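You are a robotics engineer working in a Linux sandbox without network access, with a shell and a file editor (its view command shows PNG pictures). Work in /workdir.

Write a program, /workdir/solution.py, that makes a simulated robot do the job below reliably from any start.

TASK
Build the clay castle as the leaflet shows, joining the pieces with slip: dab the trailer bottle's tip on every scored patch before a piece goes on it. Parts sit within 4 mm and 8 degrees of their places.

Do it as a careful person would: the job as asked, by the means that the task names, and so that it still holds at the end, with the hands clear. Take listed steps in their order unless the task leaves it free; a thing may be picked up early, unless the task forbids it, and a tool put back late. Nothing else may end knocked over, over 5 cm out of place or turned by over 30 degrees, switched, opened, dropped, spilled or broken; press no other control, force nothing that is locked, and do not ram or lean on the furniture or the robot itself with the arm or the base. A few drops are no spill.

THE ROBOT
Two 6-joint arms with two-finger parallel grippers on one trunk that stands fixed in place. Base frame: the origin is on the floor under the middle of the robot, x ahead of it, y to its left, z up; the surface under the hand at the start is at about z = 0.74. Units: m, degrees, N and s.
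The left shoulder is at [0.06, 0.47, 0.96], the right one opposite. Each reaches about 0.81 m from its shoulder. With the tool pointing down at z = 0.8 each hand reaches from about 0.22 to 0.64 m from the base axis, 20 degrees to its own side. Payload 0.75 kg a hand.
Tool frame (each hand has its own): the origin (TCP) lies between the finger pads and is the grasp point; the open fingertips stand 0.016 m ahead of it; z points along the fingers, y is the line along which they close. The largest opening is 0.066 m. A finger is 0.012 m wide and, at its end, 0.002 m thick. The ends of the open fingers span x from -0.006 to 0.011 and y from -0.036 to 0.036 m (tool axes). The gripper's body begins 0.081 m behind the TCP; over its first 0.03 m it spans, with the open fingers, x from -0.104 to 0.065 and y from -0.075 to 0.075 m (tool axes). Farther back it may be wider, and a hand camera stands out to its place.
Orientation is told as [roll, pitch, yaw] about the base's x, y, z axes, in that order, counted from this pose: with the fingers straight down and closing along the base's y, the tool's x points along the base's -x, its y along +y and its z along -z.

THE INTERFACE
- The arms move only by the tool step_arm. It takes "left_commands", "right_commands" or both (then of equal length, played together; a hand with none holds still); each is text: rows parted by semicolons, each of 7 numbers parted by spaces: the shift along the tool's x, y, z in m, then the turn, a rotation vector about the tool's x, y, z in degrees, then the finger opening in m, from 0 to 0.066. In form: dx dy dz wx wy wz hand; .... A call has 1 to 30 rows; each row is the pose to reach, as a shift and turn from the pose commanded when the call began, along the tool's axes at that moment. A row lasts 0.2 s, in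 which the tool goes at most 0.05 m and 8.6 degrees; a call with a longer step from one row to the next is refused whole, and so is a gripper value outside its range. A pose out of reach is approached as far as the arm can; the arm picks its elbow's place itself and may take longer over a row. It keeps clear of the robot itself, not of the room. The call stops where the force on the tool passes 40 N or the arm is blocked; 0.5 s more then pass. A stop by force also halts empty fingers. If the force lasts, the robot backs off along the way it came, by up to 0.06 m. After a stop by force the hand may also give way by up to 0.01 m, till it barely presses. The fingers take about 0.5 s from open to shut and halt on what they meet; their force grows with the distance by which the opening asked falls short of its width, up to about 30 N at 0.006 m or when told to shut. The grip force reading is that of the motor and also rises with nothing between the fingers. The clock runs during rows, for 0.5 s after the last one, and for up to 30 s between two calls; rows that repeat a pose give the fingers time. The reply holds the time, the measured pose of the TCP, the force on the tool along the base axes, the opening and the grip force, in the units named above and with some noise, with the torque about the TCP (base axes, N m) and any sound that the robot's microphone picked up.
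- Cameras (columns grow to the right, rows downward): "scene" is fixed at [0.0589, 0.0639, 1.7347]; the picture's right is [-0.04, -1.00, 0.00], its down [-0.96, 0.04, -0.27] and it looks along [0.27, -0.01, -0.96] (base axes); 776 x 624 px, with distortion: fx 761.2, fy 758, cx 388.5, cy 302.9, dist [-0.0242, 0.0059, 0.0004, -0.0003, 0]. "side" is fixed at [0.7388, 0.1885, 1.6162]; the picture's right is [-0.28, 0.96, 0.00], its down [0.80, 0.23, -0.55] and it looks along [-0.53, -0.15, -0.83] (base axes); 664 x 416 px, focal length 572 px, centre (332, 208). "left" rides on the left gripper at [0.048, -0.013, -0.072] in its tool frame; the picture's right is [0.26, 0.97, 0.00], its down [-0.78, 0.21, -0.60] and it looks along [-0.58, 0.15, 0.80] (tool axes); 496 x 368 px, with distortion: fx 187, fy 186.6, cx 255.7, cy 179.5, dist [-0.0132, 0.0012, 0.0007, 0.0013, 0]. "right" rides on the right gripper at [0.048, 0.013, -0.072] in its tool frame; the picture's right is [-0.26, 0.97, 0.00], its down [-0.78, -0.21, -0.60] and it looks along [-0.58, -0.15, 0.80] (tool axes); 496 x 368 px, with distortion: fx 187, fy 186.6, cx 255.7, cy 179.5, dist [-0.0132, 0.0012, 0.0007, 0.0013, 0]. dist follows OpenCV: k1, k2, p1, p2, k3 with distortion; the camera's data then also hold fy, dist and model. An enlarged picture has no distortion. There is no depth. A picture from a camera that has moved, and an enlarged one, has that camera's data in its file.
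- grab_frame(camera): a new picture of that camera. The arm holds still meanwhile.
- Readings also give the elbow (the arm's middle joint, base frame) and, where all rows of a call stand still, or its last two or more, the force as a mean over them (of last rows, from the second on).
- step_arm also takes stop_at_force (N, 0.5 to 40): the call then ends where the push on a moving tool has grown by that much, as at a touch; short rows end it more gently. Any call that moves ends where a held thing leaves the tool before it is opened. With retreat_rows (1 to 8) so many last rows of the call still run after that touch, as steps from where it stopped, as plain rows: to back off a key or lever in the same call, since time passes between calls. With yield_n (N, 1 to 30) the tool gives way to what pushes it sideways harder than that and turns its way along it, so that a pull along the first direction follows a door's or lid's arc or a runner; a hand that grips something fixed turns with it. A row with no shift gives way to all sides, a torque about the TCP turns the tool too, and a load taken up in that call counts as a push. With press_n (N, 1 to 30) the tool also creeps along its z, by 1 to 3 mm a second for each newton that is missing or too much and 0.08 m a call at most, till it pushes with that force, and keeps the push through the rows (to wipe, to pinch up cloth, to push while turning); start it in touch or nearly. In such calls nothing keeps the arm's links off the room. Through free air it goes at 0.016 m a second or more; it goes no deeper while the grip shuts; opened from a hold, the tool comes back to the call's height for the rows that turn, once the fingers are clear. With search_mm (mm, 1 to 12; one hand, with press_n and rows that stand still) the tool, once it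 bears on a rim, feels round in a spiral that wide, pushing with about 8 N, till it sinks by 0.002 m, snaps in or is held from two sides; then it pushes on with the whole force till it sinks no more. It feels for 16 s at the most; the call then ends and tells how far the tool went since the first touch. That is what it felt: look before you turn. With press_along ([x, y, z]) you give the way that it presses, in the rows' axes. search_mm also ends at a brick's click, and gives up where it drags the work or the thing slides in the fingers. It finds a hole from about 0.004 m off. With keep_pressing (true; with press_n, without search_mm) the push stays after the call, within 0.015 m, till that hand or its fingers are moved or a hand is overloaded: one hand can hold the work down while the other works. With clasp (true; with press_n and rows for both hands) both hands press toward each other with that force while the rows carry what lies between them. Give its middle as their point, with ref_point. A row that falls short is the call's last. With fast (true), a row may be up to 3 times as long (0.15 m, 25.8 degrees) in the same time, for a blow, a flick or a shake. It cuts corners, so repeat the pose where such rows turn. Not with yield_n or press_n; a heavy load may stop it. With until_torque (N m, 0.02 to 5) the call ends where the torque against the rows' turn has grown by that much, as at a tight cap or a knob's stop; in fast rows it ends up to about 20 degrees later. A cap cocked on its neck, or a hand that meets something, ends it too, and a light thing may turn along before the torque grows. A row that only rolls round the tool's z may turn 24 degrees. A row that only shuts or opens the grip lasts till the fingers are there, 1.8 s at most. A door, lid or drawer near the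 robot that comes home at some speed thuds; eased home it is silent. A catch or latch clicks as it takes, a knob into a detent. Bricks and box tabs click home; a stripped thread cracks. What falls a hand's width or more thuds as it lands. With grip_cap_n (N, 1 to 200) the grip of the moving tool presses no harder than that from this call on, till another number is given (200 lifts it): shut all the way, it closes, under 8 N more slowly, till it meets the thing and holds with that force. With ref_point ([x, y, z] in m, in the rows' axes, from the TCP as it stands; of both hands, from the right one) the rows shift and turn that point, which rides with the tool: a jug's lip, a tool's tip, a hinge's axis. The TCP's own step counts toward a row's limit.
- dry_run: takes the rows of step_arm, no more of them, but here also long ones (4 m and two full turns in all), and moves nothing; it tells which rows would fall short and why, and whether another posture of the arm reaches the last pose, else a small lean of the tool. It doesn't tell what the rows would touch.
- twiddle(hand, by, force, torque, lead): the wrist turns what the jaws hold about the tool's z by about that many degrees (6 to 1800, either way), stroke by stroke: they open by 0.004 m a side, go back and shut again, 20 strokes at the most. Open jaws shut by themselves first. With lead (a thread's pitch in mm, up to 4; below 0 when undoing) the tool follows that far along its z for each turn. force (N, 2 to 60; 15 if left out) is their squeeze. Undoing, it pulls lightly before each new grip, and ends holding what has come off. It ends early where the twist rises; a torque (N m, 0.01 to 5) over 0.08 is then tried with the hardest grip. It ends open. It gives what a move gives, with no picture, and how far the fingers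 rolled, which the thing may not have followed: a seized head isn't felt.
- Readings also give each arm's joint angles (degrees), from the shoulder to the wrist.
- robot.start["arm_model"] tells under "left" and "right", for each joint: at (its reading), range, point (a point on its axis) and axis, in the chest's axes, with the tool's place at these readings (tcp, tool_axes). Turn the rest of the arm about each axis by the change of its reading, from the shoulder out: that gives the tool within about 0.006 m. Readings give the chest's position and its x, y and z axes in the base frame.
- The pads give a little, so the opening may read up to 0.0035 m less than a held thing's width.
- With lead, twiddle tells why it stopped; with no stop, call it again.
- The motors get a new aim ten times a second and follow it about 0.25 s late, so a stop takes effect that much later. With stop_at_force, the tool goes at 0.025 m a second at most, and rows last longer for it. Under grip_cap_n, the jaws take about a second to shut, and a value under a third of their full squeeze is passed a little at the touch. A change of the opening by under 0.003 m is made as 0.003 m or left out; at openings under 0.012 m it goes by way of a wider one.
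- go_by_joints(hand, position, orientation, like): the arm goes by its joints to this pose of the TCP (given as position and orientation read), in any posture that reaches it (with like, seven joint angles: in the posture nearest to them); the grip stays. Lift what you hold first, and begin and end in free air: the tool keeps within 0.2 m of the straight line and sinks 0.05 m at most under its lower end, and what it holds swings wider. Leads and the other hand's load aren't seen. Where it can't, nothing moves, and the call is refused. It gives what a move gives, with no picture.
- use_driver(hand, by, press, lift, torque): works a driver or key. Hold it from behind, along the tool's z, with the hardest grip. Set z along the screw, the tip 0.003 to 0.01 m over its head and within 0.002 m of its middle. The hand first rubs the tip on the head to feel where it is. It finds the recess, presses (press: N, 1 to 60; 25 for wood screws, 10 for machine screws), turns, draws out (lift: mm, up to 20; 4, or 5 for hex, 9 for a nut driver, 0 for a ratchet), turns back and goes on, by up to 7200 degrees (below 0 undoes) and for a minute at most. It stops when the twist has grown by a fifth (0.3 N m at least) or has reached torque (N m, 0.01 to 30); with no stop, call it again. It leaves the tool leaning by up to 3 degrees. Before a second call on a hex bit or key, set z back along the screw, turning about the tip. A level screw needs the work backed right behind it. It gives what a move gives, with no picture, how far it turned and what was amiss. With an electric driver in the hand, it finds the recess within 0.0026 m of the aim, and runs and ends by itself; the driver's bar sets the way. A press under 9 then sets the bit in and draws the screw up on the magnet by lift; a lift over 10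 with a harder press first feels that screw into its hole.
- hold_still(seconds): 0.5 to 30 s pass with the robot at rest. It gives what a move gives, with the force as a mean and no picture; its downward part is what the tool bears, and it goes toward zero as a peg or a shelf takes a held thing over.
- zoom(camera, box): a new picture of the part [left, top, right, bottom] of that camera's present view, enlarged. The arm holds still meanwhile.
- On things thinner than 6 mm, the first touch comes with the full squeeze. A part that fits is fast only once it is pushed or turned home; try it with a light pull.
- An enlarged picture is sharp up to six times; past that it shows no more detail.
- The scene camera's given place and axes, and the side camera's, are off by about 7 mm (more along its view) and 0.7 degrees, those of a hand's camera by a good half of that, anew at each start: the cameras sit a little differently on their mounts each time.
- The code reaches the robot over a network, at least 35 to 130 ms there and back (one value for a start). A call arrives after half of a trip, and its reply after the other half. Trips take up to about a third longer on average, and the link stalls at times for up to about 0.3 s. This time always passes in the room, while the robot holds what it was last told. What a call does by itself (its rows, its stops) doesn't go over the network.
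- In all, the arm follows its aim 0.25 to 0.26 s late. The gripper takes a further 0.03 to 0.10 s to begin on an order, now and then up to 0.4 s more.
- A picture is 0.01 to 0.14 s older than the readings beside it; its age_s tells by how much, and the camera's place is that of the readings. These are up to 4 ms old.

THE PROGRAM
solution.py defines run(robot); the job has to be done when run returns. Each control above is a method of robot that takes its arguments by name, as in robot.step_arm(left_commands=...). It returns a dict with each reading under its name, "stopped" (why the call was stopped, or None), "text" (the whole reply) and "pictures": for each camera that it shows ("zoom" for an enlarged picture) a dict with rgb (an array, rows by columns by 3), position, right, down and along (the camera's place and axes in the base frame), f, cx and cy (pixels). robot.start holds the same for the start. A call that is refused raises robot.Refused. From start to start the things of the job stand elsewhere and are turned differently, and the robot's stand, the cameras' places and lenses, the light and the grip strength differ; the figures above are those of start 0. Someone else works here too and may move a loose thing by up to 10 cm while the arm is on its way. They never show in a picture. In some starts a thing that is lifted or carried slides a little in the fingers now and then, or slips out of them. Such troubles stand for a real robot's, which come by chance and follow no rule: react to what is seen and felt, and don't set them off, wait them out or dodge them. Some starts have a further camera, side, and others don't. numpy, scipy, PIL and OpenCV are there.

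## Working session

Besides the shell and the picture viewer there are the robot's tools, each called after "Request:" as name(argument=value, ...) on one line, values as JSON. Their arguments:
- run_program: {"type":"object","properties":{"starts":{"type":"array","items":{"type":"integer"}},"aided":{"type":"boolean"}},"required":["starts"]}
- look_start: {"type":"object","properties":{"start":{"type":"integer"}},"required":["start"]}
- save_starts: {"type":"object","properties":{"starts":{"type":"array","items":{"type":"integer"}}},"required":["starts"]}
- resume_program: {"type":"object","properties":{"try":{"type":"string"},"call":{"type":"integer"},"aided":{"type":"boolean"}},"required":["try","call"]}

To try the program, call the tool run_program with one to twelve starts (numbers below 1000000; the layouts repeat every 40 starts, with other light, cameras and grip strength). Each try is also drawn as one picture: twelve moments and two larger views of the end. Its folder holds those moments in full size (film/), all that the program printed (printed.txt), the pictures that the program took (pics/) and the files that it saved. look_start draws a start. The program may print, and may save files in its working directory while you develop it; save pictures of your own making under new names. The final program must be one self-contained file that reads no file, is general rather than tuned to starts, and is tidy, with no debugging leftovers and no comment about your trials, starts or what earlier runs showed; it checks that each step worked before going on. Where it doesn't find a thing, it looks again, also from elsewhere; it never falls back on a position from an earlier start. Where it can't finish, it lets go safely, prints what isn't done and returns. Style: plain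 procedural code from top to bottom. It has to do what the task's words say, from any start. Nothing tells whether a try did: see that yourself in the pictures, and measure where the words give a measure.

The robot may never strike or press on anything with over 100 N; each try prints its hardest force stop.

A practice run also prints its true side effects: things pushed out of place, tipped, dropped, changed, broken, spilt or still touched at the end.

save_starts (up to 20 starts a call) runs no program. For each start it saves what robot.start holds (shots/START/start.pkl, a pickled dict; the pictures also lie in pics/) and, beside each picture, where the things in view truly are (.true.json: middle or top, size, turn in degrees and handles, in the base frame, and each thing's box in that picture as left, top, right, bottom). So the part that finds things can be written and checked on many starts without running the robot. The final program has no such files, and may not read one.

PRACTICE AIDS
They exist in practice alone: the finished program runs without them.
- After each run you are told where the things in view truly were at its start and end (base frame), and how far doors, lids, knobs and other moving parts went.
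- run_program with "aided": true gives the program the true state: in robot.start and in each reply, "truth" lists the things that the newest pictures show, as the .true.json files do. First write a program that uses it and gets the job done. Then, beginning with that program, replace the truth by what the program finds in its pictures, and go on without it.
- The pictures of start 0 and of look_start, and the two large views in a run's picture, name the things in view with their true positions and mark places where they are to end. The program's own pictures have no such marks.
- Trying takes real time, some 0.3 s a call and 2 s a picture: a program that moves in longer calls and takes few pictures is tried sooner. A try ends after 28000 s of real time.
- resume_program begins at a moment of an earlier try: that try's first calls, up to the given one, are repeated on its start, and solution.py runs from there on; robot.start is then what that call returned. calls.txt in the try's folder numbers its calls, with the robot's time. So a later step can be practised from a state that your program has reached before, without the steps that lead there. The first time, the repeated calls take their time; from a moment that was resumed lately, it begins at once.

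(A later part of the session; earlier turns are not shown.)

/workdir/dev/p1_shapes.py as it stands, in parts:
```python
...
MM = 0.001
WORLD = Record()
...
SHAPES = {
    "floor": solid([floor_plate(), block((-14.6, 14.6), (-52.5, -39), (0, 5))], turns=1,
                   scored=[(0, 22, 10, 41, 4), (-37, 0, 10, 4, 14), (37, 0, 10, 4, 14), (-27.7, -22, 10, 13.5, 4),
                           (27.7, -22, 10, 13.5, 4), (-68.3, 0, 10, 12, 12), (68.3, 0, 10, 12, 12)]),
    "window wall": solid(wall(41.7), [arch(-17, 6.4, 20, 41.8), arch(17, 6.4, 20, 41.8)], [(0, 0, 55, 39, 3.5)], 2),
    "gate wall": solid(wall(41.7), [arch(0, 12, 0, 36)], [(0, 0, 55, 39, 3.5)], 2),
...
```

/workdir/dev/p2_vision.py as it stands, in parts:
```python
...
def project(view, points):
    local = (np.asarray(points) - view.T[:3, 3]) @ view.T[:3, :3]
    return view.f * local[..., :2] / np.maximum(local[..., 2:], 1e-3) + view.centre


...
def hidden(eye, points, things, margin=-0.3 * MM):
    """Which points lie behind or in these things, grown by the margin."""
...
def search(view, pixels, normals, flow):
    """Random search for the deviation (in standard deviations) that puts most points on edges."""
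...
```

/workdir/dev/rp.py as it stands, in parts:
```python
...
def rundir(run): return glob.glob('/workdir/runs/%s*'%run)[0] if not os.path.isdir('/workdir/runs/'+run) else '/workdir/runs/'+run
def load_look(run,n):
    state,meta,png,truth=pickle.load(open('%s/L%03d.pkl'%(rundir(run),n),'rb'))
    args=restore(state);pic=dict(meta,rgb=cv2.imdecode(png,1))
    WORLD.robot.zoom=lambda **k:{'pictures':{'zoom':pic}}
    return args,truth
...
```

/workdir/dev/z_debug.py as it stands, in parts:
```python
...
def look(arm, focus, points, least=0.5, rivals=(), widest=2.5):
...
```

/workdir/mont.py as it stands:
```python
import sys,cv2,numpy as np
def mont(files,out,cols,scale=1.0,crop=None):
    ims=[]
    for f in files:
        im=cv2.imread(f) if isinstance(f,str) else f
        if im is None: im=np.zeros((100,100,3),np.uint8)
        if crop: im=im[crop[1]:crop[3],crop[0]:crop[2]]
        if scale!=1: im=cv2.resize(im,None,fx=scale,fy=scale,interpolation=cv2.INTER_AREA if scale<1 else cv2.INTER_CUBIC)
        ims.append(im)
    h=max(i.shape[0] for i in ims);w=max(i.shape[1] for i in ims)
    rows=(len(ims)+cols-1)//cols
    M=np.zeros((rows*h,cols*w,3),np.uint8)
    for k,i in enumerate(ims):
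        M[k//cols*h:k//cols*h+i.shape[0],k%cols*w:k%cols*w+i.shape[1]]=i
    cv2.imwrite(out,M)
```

```bash
cd /workdir; cat dev/p2_vision.py; cat dev/ov.py
```

```text
# ---------------------------------------------------------------- pictures

def make_view(rgb, T, f, cx, cy):
    """An undistorted picture with its camera (T: right, down, along, place) and what rides with that camera."""
    return Record(rgb=rgb, T=T, f=f, centre=np.array([cx, cy]), size=np.array(rgb.shape[1::-1]),
                  channels=None, maps={}, riders=[])


def view_of(picture):
    rgb = picture["rgb"]
    f, cx, cy = picture["f"], picture["cx"], picture["cy"]
    if picture.get("dist") is not None:
        lens = np.array([[f, 0, cx], [0, picture.get("fy", f), cy], [0, 0, 1]])
        ideal = np.array([[f, 0, cx], [0, f, cy], [0, 0, 1]])
        grid = cv2.initUndistortRectifyMap(lens, np.asarray(picture["dist"], float), None, ideal,
                                           rgb.shape[1::-1], cv2.CV_32FC1)
        rgb = cv2.remap(rgb, *grid, cv2.INTER_CUBIC, borderMode=cv2.BORDER_REPLICATE)
    axes = Rotation.from_matrix(np.c_[picture["right"], picture["down"], picture["along"]]).as_matrix()
    return make_view(rgb, pose(axes, picture["position"]), f, cx - 0.5, cy - 0.5)


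def project(view, points):
    local = (np.asarray(points) - view.T[:3, 3]) @ view.T[:3, :3]
    return view.f * local[..., :2] / np.maximum(local[..., 2:], 1e-3) + view.centre


def onto_level(view, pixels, z):
    """Where the rays through these pixels meet the level z."""
    flat = (np.asarray(pixels, float) - view.centre) / view.f
    rays = np.concatenate([flat, np.ones_like(flat[..., :1])], -1) @ view.T[:3, :3].T
    return view.T[:3, 3] + rays * ((z - view.T[2, 3]) / rays[..., 2:])


def cropped(view, point, radius, pixel):
    """The part of a view within radius of a point, resampled to pixels of that size there."""
    depth = (point - view.T[:3, 3]) @ view.T[:3, 2]
    scale = depth / pixel / view.f
    half = int(radius / pixel)
    offset = half - scale * project(view, point)
    reach = int(half / scale) + 4
    x0, y0 = np.clip(project(view, point).astype(int) - reach, 0, view.size - 1)
    part = view.rgb[y0:y0 + 2 * reach, x0:x0 + 2 * reach]
    if scale < 0.8:
        part = cv2.GaussianBlur(part, (0, 0), 0.35 / scale)
    warp = np.c_[np.eye(2) * scale, offset + scale * np.array([x0, y0])]
    rgb = cv2.warpAffine(part, warp, (2 * half, 2 * half), borderMode=cv2.BORDER_REPLICATE)
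    return make_view(rgb, view.T, view.f * scale, *(view.centre * scale + offset))


def channels(view):
    """Brightness (thin dark score lines closed over) and two colour ratios, all logarithmic."""
    if view.channels is None:
        light = np.log(view.rgb.astype(np.float32) + 10)
        red, green, blue = light.transpose(2, 0, 1)
        bright = cv2.morphologyEx((red + green + blue) / 3, cv2.MORPH_CLOSE, np.ones((3, 3), np.uint8))
        view.channels = np.dstack([cv2.GaussianBlur(bright, (0, 0), 0.6),
                                   cv2.GaussianBlur(3.0 * (green - red), (0, 0), 0.9),
                                   cv2.GaussianBlur(1.5 * (blue - green), (0, 0), 0.9)])
    return view.channels


def clay_tint(colours, clay):
    """How well colours agree with that of the clay, lit or in the warm shade of the board (0 to 1)."""
    hue, blue = np.moveaxis((colours - clay)[..., 1:], -1, 0)
    return np.clip((0.2 - np.abs(hue - blue)) / 0.1, 0, 1) * np.clip((0.2 - blue) / 0.08, 0, 1)


def edge_maps(view, blur):
    """For eight directions of the normal, how surely an edge passes near each pixel (0 to 1)."""
    if 0 not in view.maps:
        gx = cv2.Sobel(channels(view), -1, 1, 0, scale=1 / 8)
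        gy = cv2.Sobel(channels(view), -1, 0, 1, scale=1 / 8)
        a, b, total = (cv2.GaussianBlur(m.sum(2), (0, 0), 0.8) for m in (gx * gx - gy * gy, 2 * gx * gy,
                                                                       gx * gx + gy * gy))
        noise = 0.03 ** 2 + cv2.GaussianBlur(total, (0, 0), 3.0)
        view.maps[0] = [np.maximum(a * np.float32(np.cos(t)) + b * np.float32(np.sin(t)) - 0.5 * total, 0)
                        * 2 / (total + 0.6 * noise) for t in np.arange(8) * np.pi / 4]
    if blur not in view.maps:
        disc = cv2.getStructuringElement(cv2.MORPH_ELLIPSE, (2 * int(blur / 2) + 1,) * 2)
        maps = np.array([cv2.GaussianBlur(cv2.dilate(m, disc), (0, 0), blur / 2) for m in view.maps[0]])
        maps[:, [0, -1]] = maps[:, :, [0, -1]] = 0.1
        view.maps[blur] = maps
    return view.maps[blur]


def look_up(maps, layer, x, y):
    height, width = maps.shape[1:]
    x = np.clip(x + 0.5, 0, width - 1).astype(np.int32)
    y = np.clip(y + 0.5, 0, height - 1).astype(np.int32)
    return maps.ravel()[(layer * height + y) * width + x]


# ---------------------------------------------------------------- fitting solids to pictures

def hidden(eye, points, things, margin=-0.3 * MM):
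    """Which points lie behind or in these things, grown by the margin."""
    result = np.zeros(len(points), bool)
    for thing in things:
        back = inverse(thing.T)
        start, local = apply(back, eye), apply(back, points)
        rays = local - start
        lengths = (rays * rays).sum(1)
        for part in thing.shape.parts:
            along = np.clip(rays @ (part.middle - start) / lengths, 0, 1)
            miss = start + along[:, None] * rays - part.middle
            near = np.flatnonzero((miss * miss).sum(1) < (part.radius + abs(margin)) ** 2)
            if len(near):
                at_eye = part.planes[:, :3] @ start + part.planes[:, 3] - margin
                slope = rays[near] @ part.planes[:, :3].T + 1e-12
                cut = -at_eye / slope
                enter = np.where(slope < 0, cut, 0).max(1)
                leave = np.where(slope > 0, cut, 1).min(1)
                result[near[np.maximum(enter, 0) < np.minimum(leave, 1)]] = True
    return result


def edge_points(view, thing, step, others=(), screens=(), plain=False):
    """Points about step pixels apart on the thing's visible edges, with the edges' normals in the picture.

    plain leaves out the openings and takes nothing as hidden but what faces away."""
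    shape, eye = thing.shape, view.T[:3, 3]
    facing = shape.faces @ np.r_[apply(inverse(thing.T), eye), 1] > 0
    drawn = (facing[:, 0] != facing[:, 1]) | (facing[:, 0] & shape.sharp)
    ends = apply(thing.T, shape.ends[drawn & ~(shape.pierced & (plain or not thing.known))])
    depth = np.maximum((ends.mean(1) - eye) @ view.T[:3, 2], 0.04)
    sight = ends.mean(1) - eye
    across = np.cross(ends[:, 1] - ends[:, 0], sight / np.linalg.norm(sight, axis=1)[:, None])
    run = np.r_[0, np.cumsum(np.minimum(np.linalg.norm(across, axis=1) * view.f / depth, 2000))]
    marks = np.arange(step / 2, run[-1], step)
    edge = np.searchsorted(run, marks) - 1
    tangents = ends[edge, 1] - ends[edge, 0]
    points = ends[edge, 0] + tangents * ((marks - run[edge]) / np.diff(run)[edge])[:, None]
    pixels = project(view, points)
    keep = ((pixels > 4) & (pixels < view.size - 5)).all(1) & ((points - eye) @ view.T[:3, 2] > 0.02)
    if not plain:
        keep[keep] = ~hidden(eye, points[keep], [thing] + [t for t in others if t is not thing])
        keep[keep] = ~hidden(eye, points[keep], screens, 1.2 * MM)
    points, pixels = points[keep], pixels[keep]
    way = project(view, points + 1e-3 * tangents[keep]) - pixels
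    normals = way[:, ::-1] * [1, -1] / np.maximum(np.linalg.norm(way, axis=1), 1e-12)[:, None]
    return points, pixels, normals


def direction_layer(normals):
    return np.round(np.arctan2(normals[:, 1], normals[:, 0]) * 8 / np.pi).astype(np.int32) % 8


def pixel_flow(view, points, pivot):
    """How the points' pixels move with a twist about the pivot (n x 2 x 6)."""
    local = (points - view.T[:3, 3]) @ view.T[:3, :3]
    rows = view.T[:3, :2].T - (local[:, :2] / local[:, 2:])[:, :, None] * view.T[:3, 2]
    rows *= (view.f / local[:, 2])[:, None, None]
    return np.concatenate([rows, np.cross((points - pivot)[:, None], rows)], 2)


def search(view, pixels, normals, flow):
    """Random search for the deviation (in standard deviations) that puts most points on edges."""
    flow = flow.astype(np.float32)
    layer = direction_layer(normals)
    gains, axes = np.linalg.eigh(np.einsum("nik,nil->kl", flow, flow) / len(flow))
    gains = np.sqrt(np.maximum(gains, 1e-9))
    cells = np.prod(np.maximum(gains / 1.2, 1))
    trials = RNG.standard_normal((int(np.clip(60 * cells, 300, 5000)), flow.shape[2])) * 1.3
    trials[0] = 0
    for blur, jitter in ((4, 3.0), (4, 1.5), (2, 0.9), (2, 0.5), (1, 0)):
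        if blur > 2 and gains.max() < 1.5:
            continue
        z = trials.astype(np.float32)
        score = look_up(edge_maps(view, blur), layer, pixels[:, 0] + z @ flow[:, 0].T,
                        pixels[:, 1] + z @ flow[:, 1].T).mean(1) - 0.004 * (z * z).sum(1)
        best = trials[np.argsort(-score)[:25]]
        steps = RNG.standard_normal((400, len(gains))) * np.minimum(jitter / gains, 0.6) @ axes.T
        trials = np.vstack([best, np.repeat(best, 16, 0) + steps])
    return best[0]


def nearest_edges(view, pixels, normals, reach):
    """For each point the offset along its normal to the likeliest edge, and how clear that edge is."""
    offsets = np.arange(-reach - 1.5, reach + 1.6, 0.5, dtype=np.float32)
    line = (pixels[:, None] + offsets[:, None] * normals[:, None]).astype(np.float32)
    side = (normals[:, None, ::-1] * [1.3, -1.3]).astype(np.float32)
    profile = sum(cv2.remap(channels(view), line + k * side, None, cv2.INTER_LINEAR,
                            borderMode=cv2.BORDER_REPLICATE) for k in (-1, 0, 1)) / 3
    slope = np.linalg.norm(profile[:, 2:] - profile[:, :-2], axis=2)
    left, mid, right = slope[:, :-2], slope[:, 1:-1], slope[:, 2:]
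    clear = mid ** 2 / (mid ** 2 + 0.035 ** 2) * ((mid >= left) & (mid > right))
    liking = clear * np.sqrt(mid / (slope.max(1, keepdims=True) + 1e-6))
    pick = np.arange(len(pixels)), (liking * np.exp(-0.5 * (offsets[2:-2] / (0.7 * reach)) ** 2)).argmax(1)
    bend = np.minimum(left[pick] - 2 * mid[pick] + right[pick], -1e-6)
    return offsets[2:-2][pick[1]] + np.clip(0.25 * (left[pick] - right[pick]) / bend, -0.3, 0.3), clear[pick]


def firmness(view, points, normals, on_edge):
    """The share of edge points that lie on an edge, among those that fix the worst fixed level direction."""
    pull = np.einsum("ni,nik->nk", normals, pixel_flow(view, points, view.T[:3, 3])[:, :, :2])
    pull *= ((points - view.T[:3, 3]) @ view.T[:3, 2] / view.f)[:, None]
    return eigvalsh(pull.T @ (pull * on_edge[:, None]), pull.T @ pull + 5 * np.eye(2))[0]


def freedom(things, factor, pivot=None):
    """Things that may be off together by a twist with this spread; things=None stands for the camera."""
    return Record(things=things, factor=factor, z=np.zeros(factor.shape[1]),
                  pivot=middle_of(things[0]) if pivot is None else pivot, covariance=None)


def fit(view, things, freedoms, screens=(), others=(), step=4.0, wide=True):
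    """Move the camera and things within their freedoms till the things' edges lie on the picture's.

    screens and others only hide. Each thing gets seen (number of visible edge points) and
    match (the share of them that lie on an edge); each freedom gets its remaining covariance."""
    solids = list(things) + list(others)
    screens = list(screens) + without(view.riders, *things)
    movers = [[view] + view.riders if f.things is None else f.things for f in freedoms]
    origins = [[t.T for t in group] for group in movers]
    spans = np.cumsum([0] + [len(f.z) for f in freedoms])

    def place():
        for f, group, origin in zip(freedoms, movers, origins):
            for thing, T in zip(group, origin):
                thing.T = twisted(T, f.factor @ f.z, f.pivot)

    def gather(chosen):
        found = [edge_points(view, t, step, solids, screens) for t in chosen]
        owner = np.concatenate([np.full(len(p[0]), i) for i, p in enumerate(found)])
        return owner, *(np.vstack(a) for a in zip(*found))

    def flow_of(f, chosen, owner, points):
        moved = [f.things is None or among(t, f.things) for t in chosen]
        sign = -1.0 if f.things is None else 1.0
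        return sign * np.array(moved)[owner, None, None] * (pixel_flow(view, points, f.pivot) @ f.factor)

    for f in freedoms if wide else ():
        chosen = things if f.things is None else f.things
        owner, points, pixels, normals = gather(chosen)
        if len(points) >= 12:
            some = RNG.permutation(len(points))[:300]
            f.z = search(view, pixels[some], normals[some], flow_of(f, chosen, owner[some], points[some]))
            place()
    information = np.eye(spans[-1])
    for reach in (3.0, 2.5, 2.0, 1.5):
        owner, points, pixels, normals = gather(things)
        counts = np.bincount(owner, minlength=len(things))
        on_edge = np.zeros(len(points))
        if len(points) < 8:
            break
        offset, clear = nearest_edges(view, pixels, normals, reach)
        J = np.einsum("ni,nik->nk", normals, np.concatenate([flow_of(f, things, owner, points) for f in freedoms], 2))
        z, change = np.concatenate([f.z for f in freedoms]), np.zeros(spans[-1])
        trust = clear / 0.7 ** 2 / np.sqrt(1 + counts[owner] / 30)
        for _ in range(4):
            weight = trust / (1 + ((offset - J @ change) / (0.4 * reach)) ** 2) ** 2
            information = np.eye(len(z)) + J.T @ (J * weight[:, None])
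            change = np.linalg.solve(information, J.T @ (weight * offset) - z)
        for f, a, b in zip(freedoms, spans, spans[1:]):
            f.z = (z + change)[a:b]
        place()
        on_edge = (np.abs(offset - J @ change) < 1.0) * np.minimum(clear / 0.6, 1)
    covariance = np.linalg.inv(information)
    for f, a, b in zip(freedoms, spans, spans[1:]):
        f.covariance = f.factor @ covariance[a:b, a:b] @ f.factor.T
    for i, thing in enumerate(things):
        own = owner == i
        thing.seen, thing.match = counts[i], on_edge[own].sum() / max(counts[i], 1)
        thing.firm = firmness(view, points[own], normals[own], on_edge[own])
    return on_edge.mean() if len(on_edge) else 0.0
import sys,cv2,numpy as np,glob
sys.path.insert(0,'/workdir')
from mont import mont
# ov.py cols scale run:n run:n ...
ims=[]
for a in sys.argv[3:]:
    run,n=a.split(':');r,s=run.split('_');f=glob.glob('/workdir/runs/%03d_start%s/[LP]%03d.jpg'%(int(r),s,int(n)))[0]
    im=(255*(cv2.imread(f)/255.)**.7).astype(np.uint8);cv2.putText(im,a,(5,20),0,.6,(0,255,255),2);ims.append(im)
mont(ims,'/tmp/a.png',int(sys.argv[1]),float(sys.argv[2]))
```

```bash
cd /workdir; grep -v "settle\|fingers\|touch_down" runs/033_start44/log.txt | grep -A7 "join" | cut -c1-230 | head -70
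```

```text
[  269 c135 p48] join window wall
[  271 c137 p49] L41 r q0.75/0.86 0.1s tool[-0. -0.  0.2][0. 0.1 0.2] floor(86,0.99,0.58)[0.1 0.1 0. ][ 0.  0. -0.1] held(254)[ 0.5 -0.3 -0.7][ 0.5 -0.1 -0.2] true-mine [ 0.8  1.1 -0.2]
[  274 c139 p50] L42 r q0.75/1.11 0.1s tool[ 0.1 0. -0.3][ 0. -0. 0.] held(238)[-0. 0. 0.][-0. -0.1 0.1] true-mine [1.  0.6 0.4]
[  277 c141 p51] L43 r q0.74/1.08 0.1s tool[-0.1 -0.1 -0.1][ 0.1 -0.1 -0. ] held(209)[ 0.1 0.1 -0.4][-0.2 0.6 0.1] true-mine [1.  0.2 0. ]
[  281 c145 p52] L44 r q0.64 0.3s tool[ 0. -0.1 -0.1][0. 0.2 0. ] window wall(203,0.66,0.36)[-0.3 0.1 0. ][-0.1 -0. -0.2] floor(87,0.89,0.39)[-0.1 -0.4 -0. ][ 0.  0. -0.2] true-mine [0.2 0.4 0.5]
[  283 c147 p53] L45 r q0.82 0.1s tool[ 0.1 -0.2 0.3][-0.  0. -0.1] window wall(200,0.84,0.66)[-0. -0.3 -0. ][-0. -0. 0.] floor(91,0.99,0.68)[-0.  0.2 0. ][0. 0. 0.1] true-mine [0.2 0.8 0.6]
[  283 c147 p53] pick short wall right tilt 0 at [ 331.2 -191.5  748. ] cost 0.2
[  288 c149 p54] L46 r q0.71 0.1s tool[ 0.4 0.2 -0.2][0.1 0.1 0. ] short wall(136,0.73,0.65)[-0.1 -0.1 0. ][-0. 0. -1.]
[  292 c152 p54] join short wall
[  296 c154 p55] L47 r q0.77/0.77 0.1s tool[ 0.1 0.5 -0.3][-0.2 0.2 0. ] floor(342,0.79,0.71)[-0.3 0.5 -0. ][ 0.1 -0.  0.3] held(165)[-0.6 -0.4 0.4][ 0.4 -0.4 0.1] true-mine [-0.3  0.2  1.1]
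[  298 c156 p56] L48 r q0.81/0.97 0.1s tool[0. 0.1 0.3][-0. 0. 0.] held(156)[-0.2 0.2 0.3][ 0.1 -0. -1.5] true-mine [-0.5  0.1  0.8]
[  302 c158 p57] L49 r q0.82/1.00 0.1s tool[-0.2 0.2 0. ][ 0. -0.1 0. ] held(147)[-0.1 -0.2 0.8][-0.1 0.2 0.7] true-mine [-0.5 -0.5  2.4]
[  310 c163 p58] L50 r q0.67 0.3s tool[-0.1 -0.1 0.3][0.1 0. 0. ] short wall(142,0.69,0.60)[-0.6 0.1 -0. ][-0.1 -0. -0.2] floor(407,0.78,0.71)[ 0.2 0.2 -0. ][-0. -0. 0.] true-mine [0.1 0.3 0.4]
[  312 c165 p59] L51 r q0.63 0.3s tool[-0.1 -0.2 0.2][-0. -0. 0.] short wall(125,0.65,0.56)[-0.  0.4 0. ][-0. 0. 2.] floor(417,0.93,0.87)[ 0. 0. -0.][ 0.  0. -0.1] true-mine [ 0.2 -0.   0.4]
[  312 c165 p59] pick short wall right tilt 30 at [278.  141.8 748. ] cost 1.9
[  317 c167 p60] L52 r q0.73 0.1s tool[0. 0.4 0.2][0.2 0.1 0. ] short wall(195,0.75,0.70)[-0.2 -0.1 -0. ][-0. -0.  0.9]
[  324 c171 p60] join short wall
[  330 c173 p61] L53 r q0.84/0.85 0.1s tool[ 0.  0.5 -0. ][ 0.  0.2 -0. ] floor(237,0.87,0.80)[-0.  0.1 -0. ][ 0. -0. -0.1] held(193)[ 0. -0.4 0.1][ 0.  0.4 -0.7] true-mine [0.5 0.1 0.2]
[  332 c175 p62] L54 r q0.84/0.99 0.1s tool[ 0. -0.2 -0.2][-0. 0. 0.] held(190)[0.1 0. 0.3][-0.1 0.2 0.1] true-mine [0.3 0.3 0.8]
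[  336 c177 p63] L55 r q0.82/1.00 0.1s tool[ 0.1 0.8 -0.1][-0.1 -0. -0.1] held(166)[ 0.1 0.1 -0.1][-0.1 0.1 -0.2] true-mine [ 0.  -0.2  0.3]
[  340 c181 p64] L56 r q0.75 0.1s tool[-0. -0.1 -0.1][-0. -0. -0.] short wall(145,0.77,0.59)[-0.6 -0.2 -0. ][-0.1 0. -0.2] floor(361,0.81,0.75)[ 0.1 -0.  0. ][ 0.1 -0.  0.1] true-mine [ 0.7 -0.8  0.9]
[  342 c183 p65] L57 r q0.64 0.3s tool[-0.1 -0.2 0.4][ 0.1 0. -0. ] short wall(128,0.66,0.59)[-0.1 0.1 -0. ][-0.1 0.  0.4] floor(307,0.87,0.79)[ 0.  0.1 -0. ][ 0.1 -0.  0. ] true-mine [ 0.9 -0.8  0.8]
[  342 c183 p65] pick gate wall right tilt 20 at [365.8  50.3 748. ] cost 0.5
[  348 c185 p66] L58 r q0.78 0.1s tool[ 0.1 -0.5 -0.5][ 0.2 -0.1 -0.1] gate wall(280,0.82,0.50)[-0.5 -0.1 -0. ][-0.  0.  0.1]
[  352 c188 p66] join gate wall
[  356 c190 p67] L59 r q0.77/0.78 0.1s tool[ 0.2 0.3 -0.3][-0.  0.1 0.1] floor(330,0.80,0.59)[-0.3 -0.3 0. ][-0. -0. -0.2] held(281)[ 0.2 -0.2 0.4][ 0.2 -0.2 0.1] true-mine [ 0.4 -0.8  1.5]
[  359 c192 p68] L60 r q0.73/0.93 0.1s tool[-0.3 0.3 -0.4][-0.  0.  0.1] held(281)[-0.1 0. -0.1][-0. -0. -0.1] true-mine [ 0.2 -0.7  0.7]
[  362 c194 p69] L61 r q0.76/0.84 0.1s tool[ 0.1 -0.2 0. ][-0. 0. -0.] held(274)[-0.  0.1 0. ][-0.1 0.  0. ] true-mine [ 0.1 -1.   0.8]
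[  366 c198 p70] L62 r q0.63 0.3s tool[0. 0. 0.6][-0. -0.1 -0.1] gate wall(260,0.83,0.71)[ 0. -0.2 0. ][-0.  0.1 0.1] floor(436,0.65,0.58)[ 0.1 -0.1 -0.1][ 0. -0. -0.3] true-mine [ 0.8 -0.9  0.6]
[  368 c200 p71] L63 r q0.66 0.2s tool[ 0.1 -0.1 0.3][ 0.1 -0. -0. ] gate wall(252,0.85,0.58)[-0.  0.4 0. ][-0. 0. -0.] floor(464,0.68,0.57)[-0.1 0.2 -0. ][-0. -0.  0.2] true-mine [ 0.7 -1.1  0.5]
[  368 c200 p71] ROUND ['roof']
[  368 c200 p71] pick bottle right tilt 20 at [ 380.3 -424.7  760. ] cost 0.1
--
[  448 c242 p80] join roof
[  452 c244 p81] L73 r q0.71/0.61 0.2s tool[ 0.1 0.4 -1. ][-0.  0.1 -0.2] floor(111,0.66,0.57)[-0.9 -2.1 0. ][ 0.1 -0.  0.7] held(613)[-1. -0.2 0.2][-0. -0.3 -0.1] true-mine [ 0.1 -2.4  1.5]
[  455 c246 p82] L74 r q0.68 0.2s tool[-0. -0. 0.][ 0. -0. 0.] held(613)[ 0.1 0. -0.2][-0.1 0.2 -0. ] true-mine [-0.  -2.   1.8]
[  458 c248 p83] L75 r q0.69 0.1s tool[-0. -0. 0.][ 0. -0. 0.] held(612)[-0. 0. 0.][ 0. 0. -0.] true-mine [ 0.3 -2.5  1.3]
[  463 c252 p84] L76 r q0.68 0.3s tool[-0.2 -0.1 0.3][-0. -0.1 -0.1] roof(473,0.70,0.54)[-0.2 -0. -0. ][ 0.1 0. -0. ] floor(63,0.81,0.69)[0.7 0. 0. ][-0. -0. -0.7] true-mine [ 1.1 -2.   1.6]
[  465 c254 p85] L77 r q0.73 0.1s tool[-0.2 -0.3 0.5][ 0.1 -0.  0.1] roof(409,0.75,0.60)[ 0.1 -0.1 -0. ][0. 0. 0.1] floor(131,0.79,0.66)[0.1 1.1 0. ][-0.1 0. -0.2] true-mine [ 1.1 -0.8  1.6]
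[  465 c254 p85] ROUND ['turret']
[  465 c254 p85] pick turret right tilt 39 at [ 496.5 -348.1  765.6] cost 18.0
--
[  596 c316 p100] join turret
[  606 c319 p101] L93 r q0.65/0.66 0.3s tool[ 0.4 0.7 -1.1][ 0.1 0. -0.1] floor(241,0.68,0.46)[-0.6 0.9 0. ][ 0. -0. -0.2] held(100)[-0.1 -0.2 -0.3][ 0.2 -0.6 0.4] true-mine [ 0.8 -1.9  1.3]
[  609 c321 p102] L94 r q0.63/0.94 0.1s tool[-0.3 -0.1 -0.3][ 0.1 -0.  0. ] held(100)[ 0.1 -0. -0.2][ 0.2 -0. -0.1] true-mine [ 1.2 -1.3  1.6]
[  612 c323 p103] L95 r q0.62/0.91 0.1s tool[0. 0.3 0.3][ 0. -0. -0.] held(100)[-1.6 0.1 0.4][-0. -4.9 -0.3] true-mine [ 1.  -1.6  0.1]
[  615 c325 p104] L96 r q0.70/0.87 0.1s tool[ 0.2 0.1 -0.5][-0.1 0. -0.1] held(100)[ 0.1 -0.2 -0.2][ 0.3 -0.2 -0.3] true-mine [ 0.6 -1.3  0.1]
[  620 c329 p105] L97 r q0.56 0.3s tool[ 0.1 -0.2 1.1][ 0.1 -0.1 0. ] turret(74,0.90,0.30)[-0.2 0.6 -0.2][0. 0. 1.4] floor(390,0.58,0.55)[-0.1 1.  0.1][-0.  0. -0.1] true-mine [-0.3 -0.6  0.9]
[  622 c331 p106] L98 r q0.72 0.1s tool[-0.5 -0.3 0. ][-0.1 -0.  0.1] turret(121,0.74,0.51)[-0.1 0.7 0. ][-0. -0.  0.8] floor(125,0.85,0.59)[ 0.2 -0.3 -0. ][0.1 0.1 0.3] true-mine [ 0.  -1.6  0.9]
[  622 c331 p106] ROUND ['spire', 'tower', 'tower']
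--
[  749 c396 p122] join spire
[  754 c398 p123] L115 r q0.94/0.60 0.4s tool[0.1 0.4 0.7][ 0.2 -0.1 0.1] floor(420,0.62,0.40)[ 0.5 -0.8 -0. ][-0. -0. -0.1] held(209)[ 0.8 -0.1 0.4][ 0.1 0.9 -0.1] true-mine [-0.4 -1.1  0.7]
[  757 c400 p124] L116 r q0.91/0.87 0.1s tool[ 0.1 0.1 -0.1][0. 0. 0.] held(210)[0. 0. 0.][-0. 0. -0.] true-mine [ 0.2 -0.9  0.4]
[  760 c402 p125] L117 r q0.93/0.80 0.1s tool[-0.  0.1 0.4][-0. -0. -0.] held(210)[ 0.1 0. -0. ][ 0. 0. -0.] true-mine [ 0.6 -0.9 -0.1]
[  766 c406 p126] L118 r q0.54 0.4s tool[ 0.1 0.1 -0.3][-0. 0. 0.] spire(180,0.84,0.45)[0. 0.2 0.1][ 0.1 -0.  0. ] floor(554,0.56,0.39)[-0.1 0.1 -0.1][-0.  0. -0.1] true-mine [ 0.  -0.9  0.3]
[  768 c408 p127] L119 r q0.72 0.1s tool[-0. -0.1 0.1][-0.  0.1 0. ] spire(149,0.89,0.62)[ 0.1 -0.  0. ][ 0. -0. -0.2] floor(359,0.74,0.47)[ 0.2 0.2 -0. ][-0. 0. 0.] true-mine [ 0.1 -0.7  0.2]
[  768 c408 p127] pick tower right tilt 1 at [240.3  -8.8 747.2] cost 0.2
[  772 c410 p128] L120 r q0.74 0.1s tool[-0.1 -0.2 0.6][ 0. -0.1 -0.2] tower(135,0.76,0.60)[ 0.2 -0.1 -0.6][ 1.1 1.9 -0. ]
[  777 c413 p128] join tower
[  781 c415 p129] L121 r q0.71/0.77 0.1s tool[ 0.6 0.1 -0.9][-0.1 0.  0.1] floor(207,0.79,0.53)[-0.1 0.7 0. ][ 0.1 0.1 -0. ] held(223)[-0.1 0.2 0.1][-0.7 0.3 0.2] true-mine [-1.2  1.8  3.2]
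[  784 c417 p130] L122 r q0.74/0.97 0.1s tool[-0.1 0.1 -0.1][0. 0. 0.] held(214)[-0.1 0.1 -0. ][-0.1 -0.1 -0.2] true-mine [-1.5  1.5  2.6]
[  786 c419 p131] L123 r q0.73/0.98 0.1s tool[ 0.2 0. -0. ][ 0. 0. -0.] held(228)[ 0. -0.1 0.1][ 0.1 0. -0. ] true-mine [-0.9  1.7  3.2]
[  789 c421 p132] L124 r q0.72/0.99 0.1s tool[-0.  0.1 0.3][ 0. -0. 0.] held(223)[ 0.1 0.1 -0. ][-0.  0.1 0.1] true-mine [-1.2  1.7  2.9]
[  793 c423 p133] L125 r q0.87/0.85 0.1s tool[-0.1 0.7 0.6][-0. -0.1 0. ] held(152)[ 0. -0.1 -0.3][-0. -0.  0.1] true-mine [-1.5  0.3  1.7]
[  800 c428 p134] L126 r q0.62 0.4s tool[ 0.3 -0.4 0.3][ 0.1 -0.  0. ] tower(121,0.64,0.59)[0.2 0.5 0. ][-0. -0.1 0. ] floor(465,0.64,0.49)[-0.2 -0.5 -0.1][-0.1 -0.  0.1] true-mine [-1.3 -0.8 -0.9]
[  802 c430 p135] L127 r q0.66 0.4s tool[ 0.1 -0.3 -0.1][-0.  0.1 -0. ] tower(97,0.68,0.61)[ 0.1 -0.2 0. ][-0. -0. 0.] floor(552,0.73,0.52)[ 0.3 -0.3 -0. ][-0. -0.1 0.2] true-mine [-1.  -0.9 -1. ]
--
[  815 c436 p136] join tower
[  821 c438 p137] L129 r q0.78/0.77 0.1s tool[-0.9 -1.2 1. ][-0. -0.1 0.1] floor(187,0.79,0.74)[ 0.2 -0. -0. ][ 0.  0. -0.3] held(219)[0.1 0.3 1.1][-0.8 1.3 0.1] true-mine [ 1.  -0.5  0.6]
```

```bash
cd /workdir; python3 dev/ov.py 3 1.25 33_44:41 33_44:73 33_44:77 33_44:93 33_44:119 33_44:129
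```

```text
(no output)
```

View /tmp/a.png

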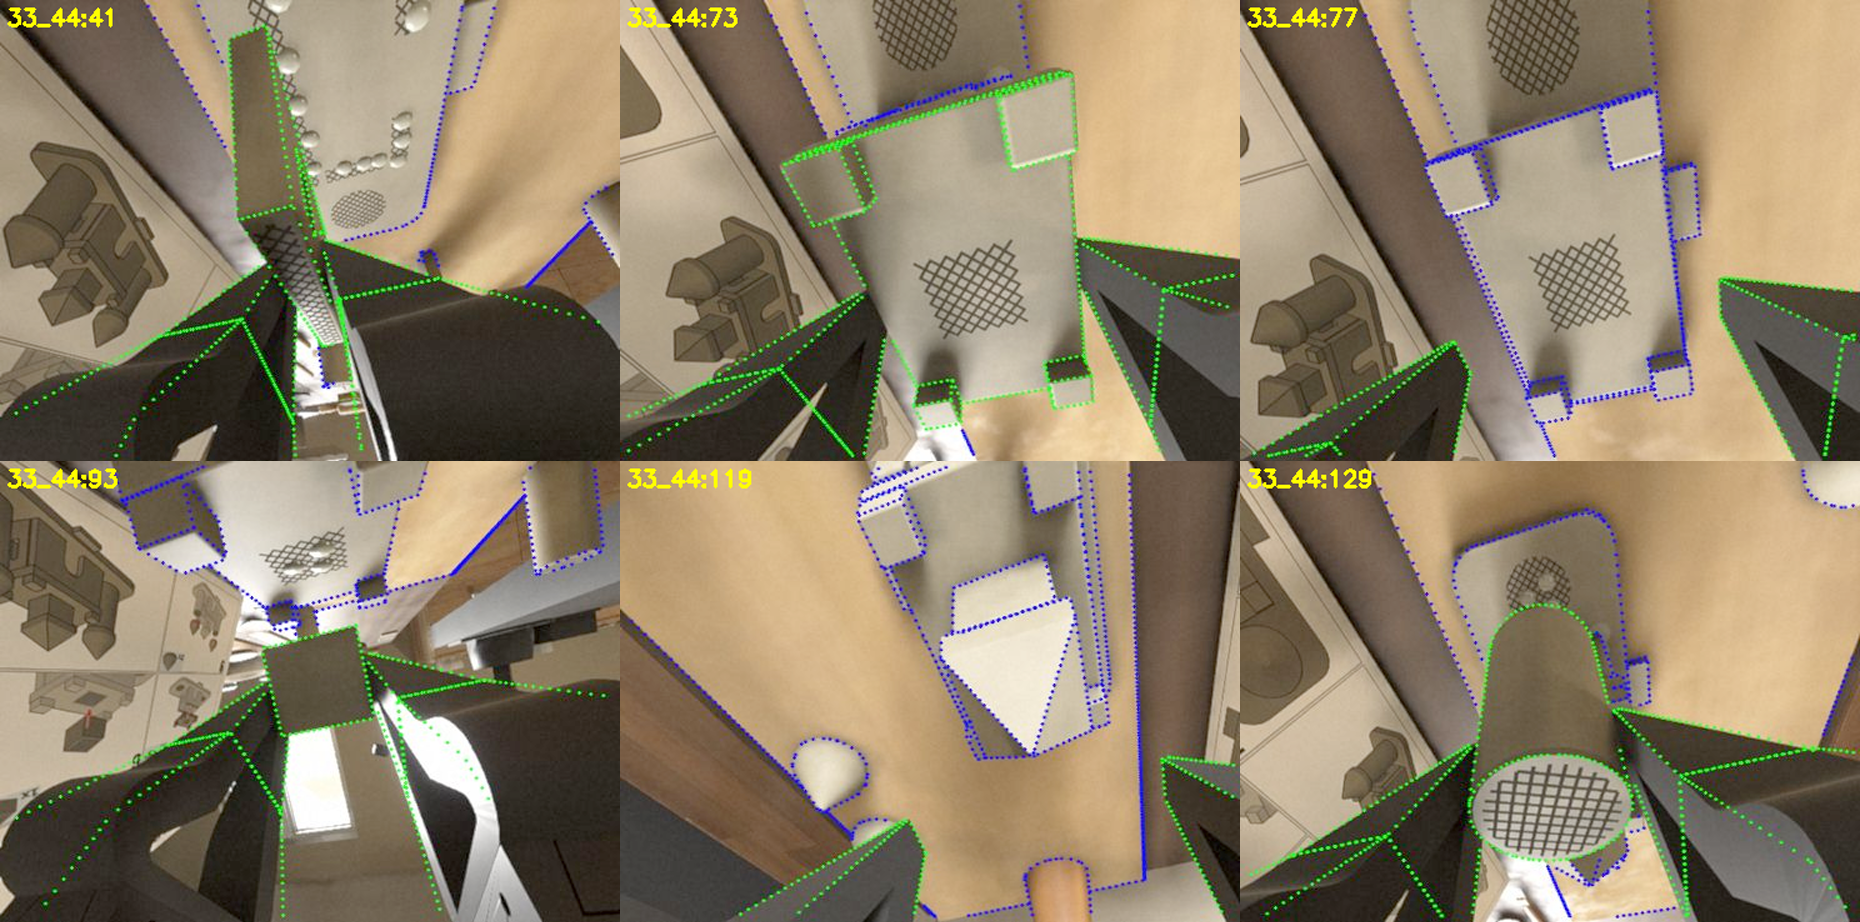

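```bash
cd /workdir; export OMP_NUM_THREADS=1; cat > dev/drops.py <<'EOF'
exec(open('/workdir/dev/rp.py').read())
import re
def dab_looks(run):
    out=[];lines=open(rundir(run)+'/log.txt').read().split('\n');last=None;on=False
    for i,l in enumerate(lines):
        if 'dab_patch' in l: on=True;first=True
        if on and first and 'touch' in l: last=i
        m=re.search(r'\] L(\d+) ',l)
        if m and on and first and last is not None: out.append(int(m.group(1)));first=False;last=None
    return out
def rect(view,spot,half=14,step=.4):
    n=int(half/step);g=np.stack(np.meshgrid(*2*[np.arange(-n,n+1)*step*MM],[1.0*MM]),-1)[:,:,0]
    P=spot+g@WORLD.floor.T[:3,:3].T;px=project(view,P).astype(np.float32)
    bad=((px<2)|(px>view.size-3)).any(2)|hidden(view.T[:3,3],P.reshape(-1,3),view.riders,1.5*MM).reshape(px.shape[:2])
    return cv2.remap(view.rgb,px,None,cv2.INTER_CUBIC),bad
if __name__=='__main__':
  rows=[]
  for run in sys.argv[1:]:
    r,s=run.split('_');run='%03d_start%s'%(int(r),s);row=[]
    for n in dab_looks(run):
        args,truth=load_look(run,n);view=look(*args);pts=args[2][:len(args[2])-len(SHAPES['bottle'].corners)]
        im,bad=rect(view,pts[len(pts)//2]);im=im.copy();im[bad]//=2;im=cv2.resize(im[::-1],None,fx=2,fy=2);cv2.circle(im,(71,71),2,(255,0,0),-1);row.append(im[...,::-1])
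    row=row[:12];rows.append(np.hstack(row+[row[0]*0]*(12-len(row))))
  cv2.imwrite('/tmp/a.png',np.vstack(rows))
EOF
python3 dev/drops.py 33_44 33_48 33_49 33_51 33_52 33_56 33_57 33_62 33_64
```

```text
(no output)
```

View /tmp/a.png

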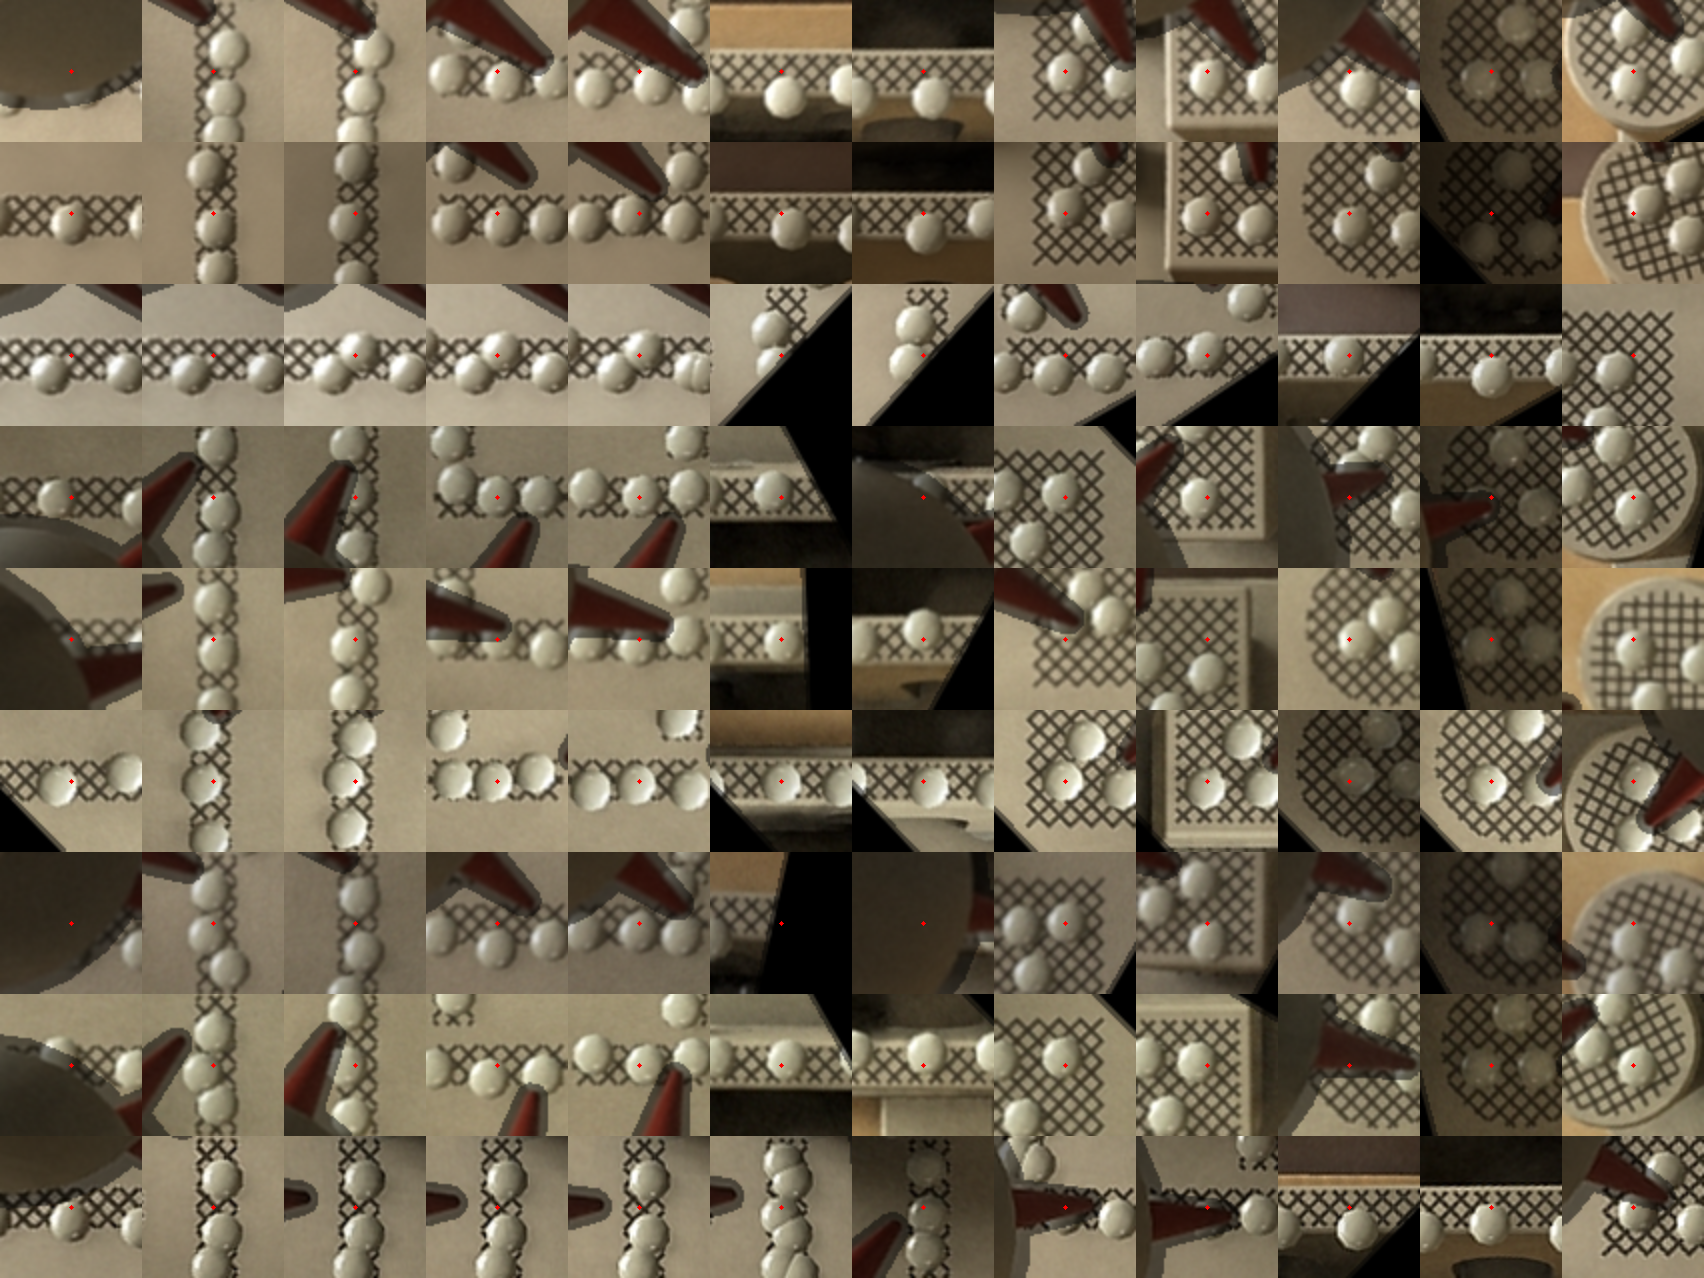

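```bash
cd /workdir; cat dev/ed.py; sed -n 15,92p dev/p1_shapes.py; grep -n "def seat_spread" -A8 dev/*.py
```

```text
def edit(f,*pairs):
    s=open('/workdir/dev/'+f).read()
    for a,b in zip(pairs[::2],pairs[1::2]):
        assert s.count(a)==1,(f,a,s.count(a))
        s=s.replace(a,b)
    open('/workdir/dev/'+f,'w').write(s)
def between(f,a,b=None):
    s=open('/workdir/dev/'+f).read();i=s.index(a);return s[i:s.index(b,i) if b else None]
cv2.setNumThreads(1)
RNG = np.random.default_rng(0)
DEG = np.pi / 180
MM = 0.001
WORLD = Record()
UP = np.array([0.0, 0.0, 1.0])
TABLE_Z = 0.739
BOARD_Z = 0.748


class Trouble(Exception):
    """A step did not work as planned."""


# ---------------------------------------------------------------- poses

def pose(rotation=None, place=(0, 0, 0)):
    T = np.eye(4)
    if rotation is not None:
        T[:3, :3] = rotation
    T[:3, 3] = place
    return T


def inverse(T):
    return np.linalg.inv(T)


def apply(T, points):
    return np.asarray(points) @ T[:3, :3].T + T[:3, 3]


def shifted(T, shift):
    return pose(T[:3, :3], T[:3, 3] + shift)


def rot_x(a):
    return np.array([[1, 0, 0], [0, np.cos(a), -np.sin(a)], [0, np.sin(a), np.cos(a)]])


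def rot_y(a):
    return np.array([[np.cos(a), 0, np.sin(a)], [0, 1, 0], [-np.sin(a), 0, np.cos(a)]])


def rot_z(a):
    return np.array([[np.cos(a), -np.sin(a), 0], [np.sin(a), np.cos(a), 0], [0, 0, 1]])


def rot_about(vector):
    return cv2.Rodrigues(np.asarray(vector, float))[0]


def rot_vector(R):
    return Rotation.from_matrix(R).as_rotvec()


def rot_between(a, b):
    """The smallest turn that takes direction a to direction b."""
    axis = np.cross(a, b)
    return rot_about(axis / max(np.linalg.norm(axis), 1e-12) * np.arctan2(np.linalg.norm(axis), a @ b))


def twisted(T, twist, pivot):
    """T shifted by twist[:3] and turned by twist[3:] about the pivot."""
    R = rot_about(twist[3:])
    return pose(R @ T[:3, :3], R @ (T[:3, 3] - pivot) + pivot + twist[:3])


def twist_between(A, B):
    return np.r_[B[:3, 3] - A[:3, 3], rot_vector(B[:3, :3] @ A[:3, :3].T)]


def miss_of(T, goal):
    """How far a pose is from its goal: the distance and the angle."""
    twist = twist_between(goal, T)
    return np.linalg.norm(twist[:3]), np.linalg.norm(twist[3:])


dev/p3_survey.py:128:def seat_spread(thing, shift_mm, turn_deg):
dev/p3_survey.py-129-    """How a thing can be off: along its support if it stands flat, else in any way."""
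dev/p3_survey.py-130-    if thing.flat:
dev/p3_survey.py-131-        return spread([shift_mm, shift_mm, 0.15], [0.15, 0.15, turn_deg])
dev/p3_survey.py-132-    return spread([shift_mm] * 3, [turn_deg] * 3)
dev/p3_survey.py-133-
dev/p3_survey.py-134-
dev/p3_survey.py-135-def candidates(survey, kind, seed, how):
dev/p3_survey.py-136-    """The best fitting poses of one kind of thing near a pixel of the coarse plan."""
```

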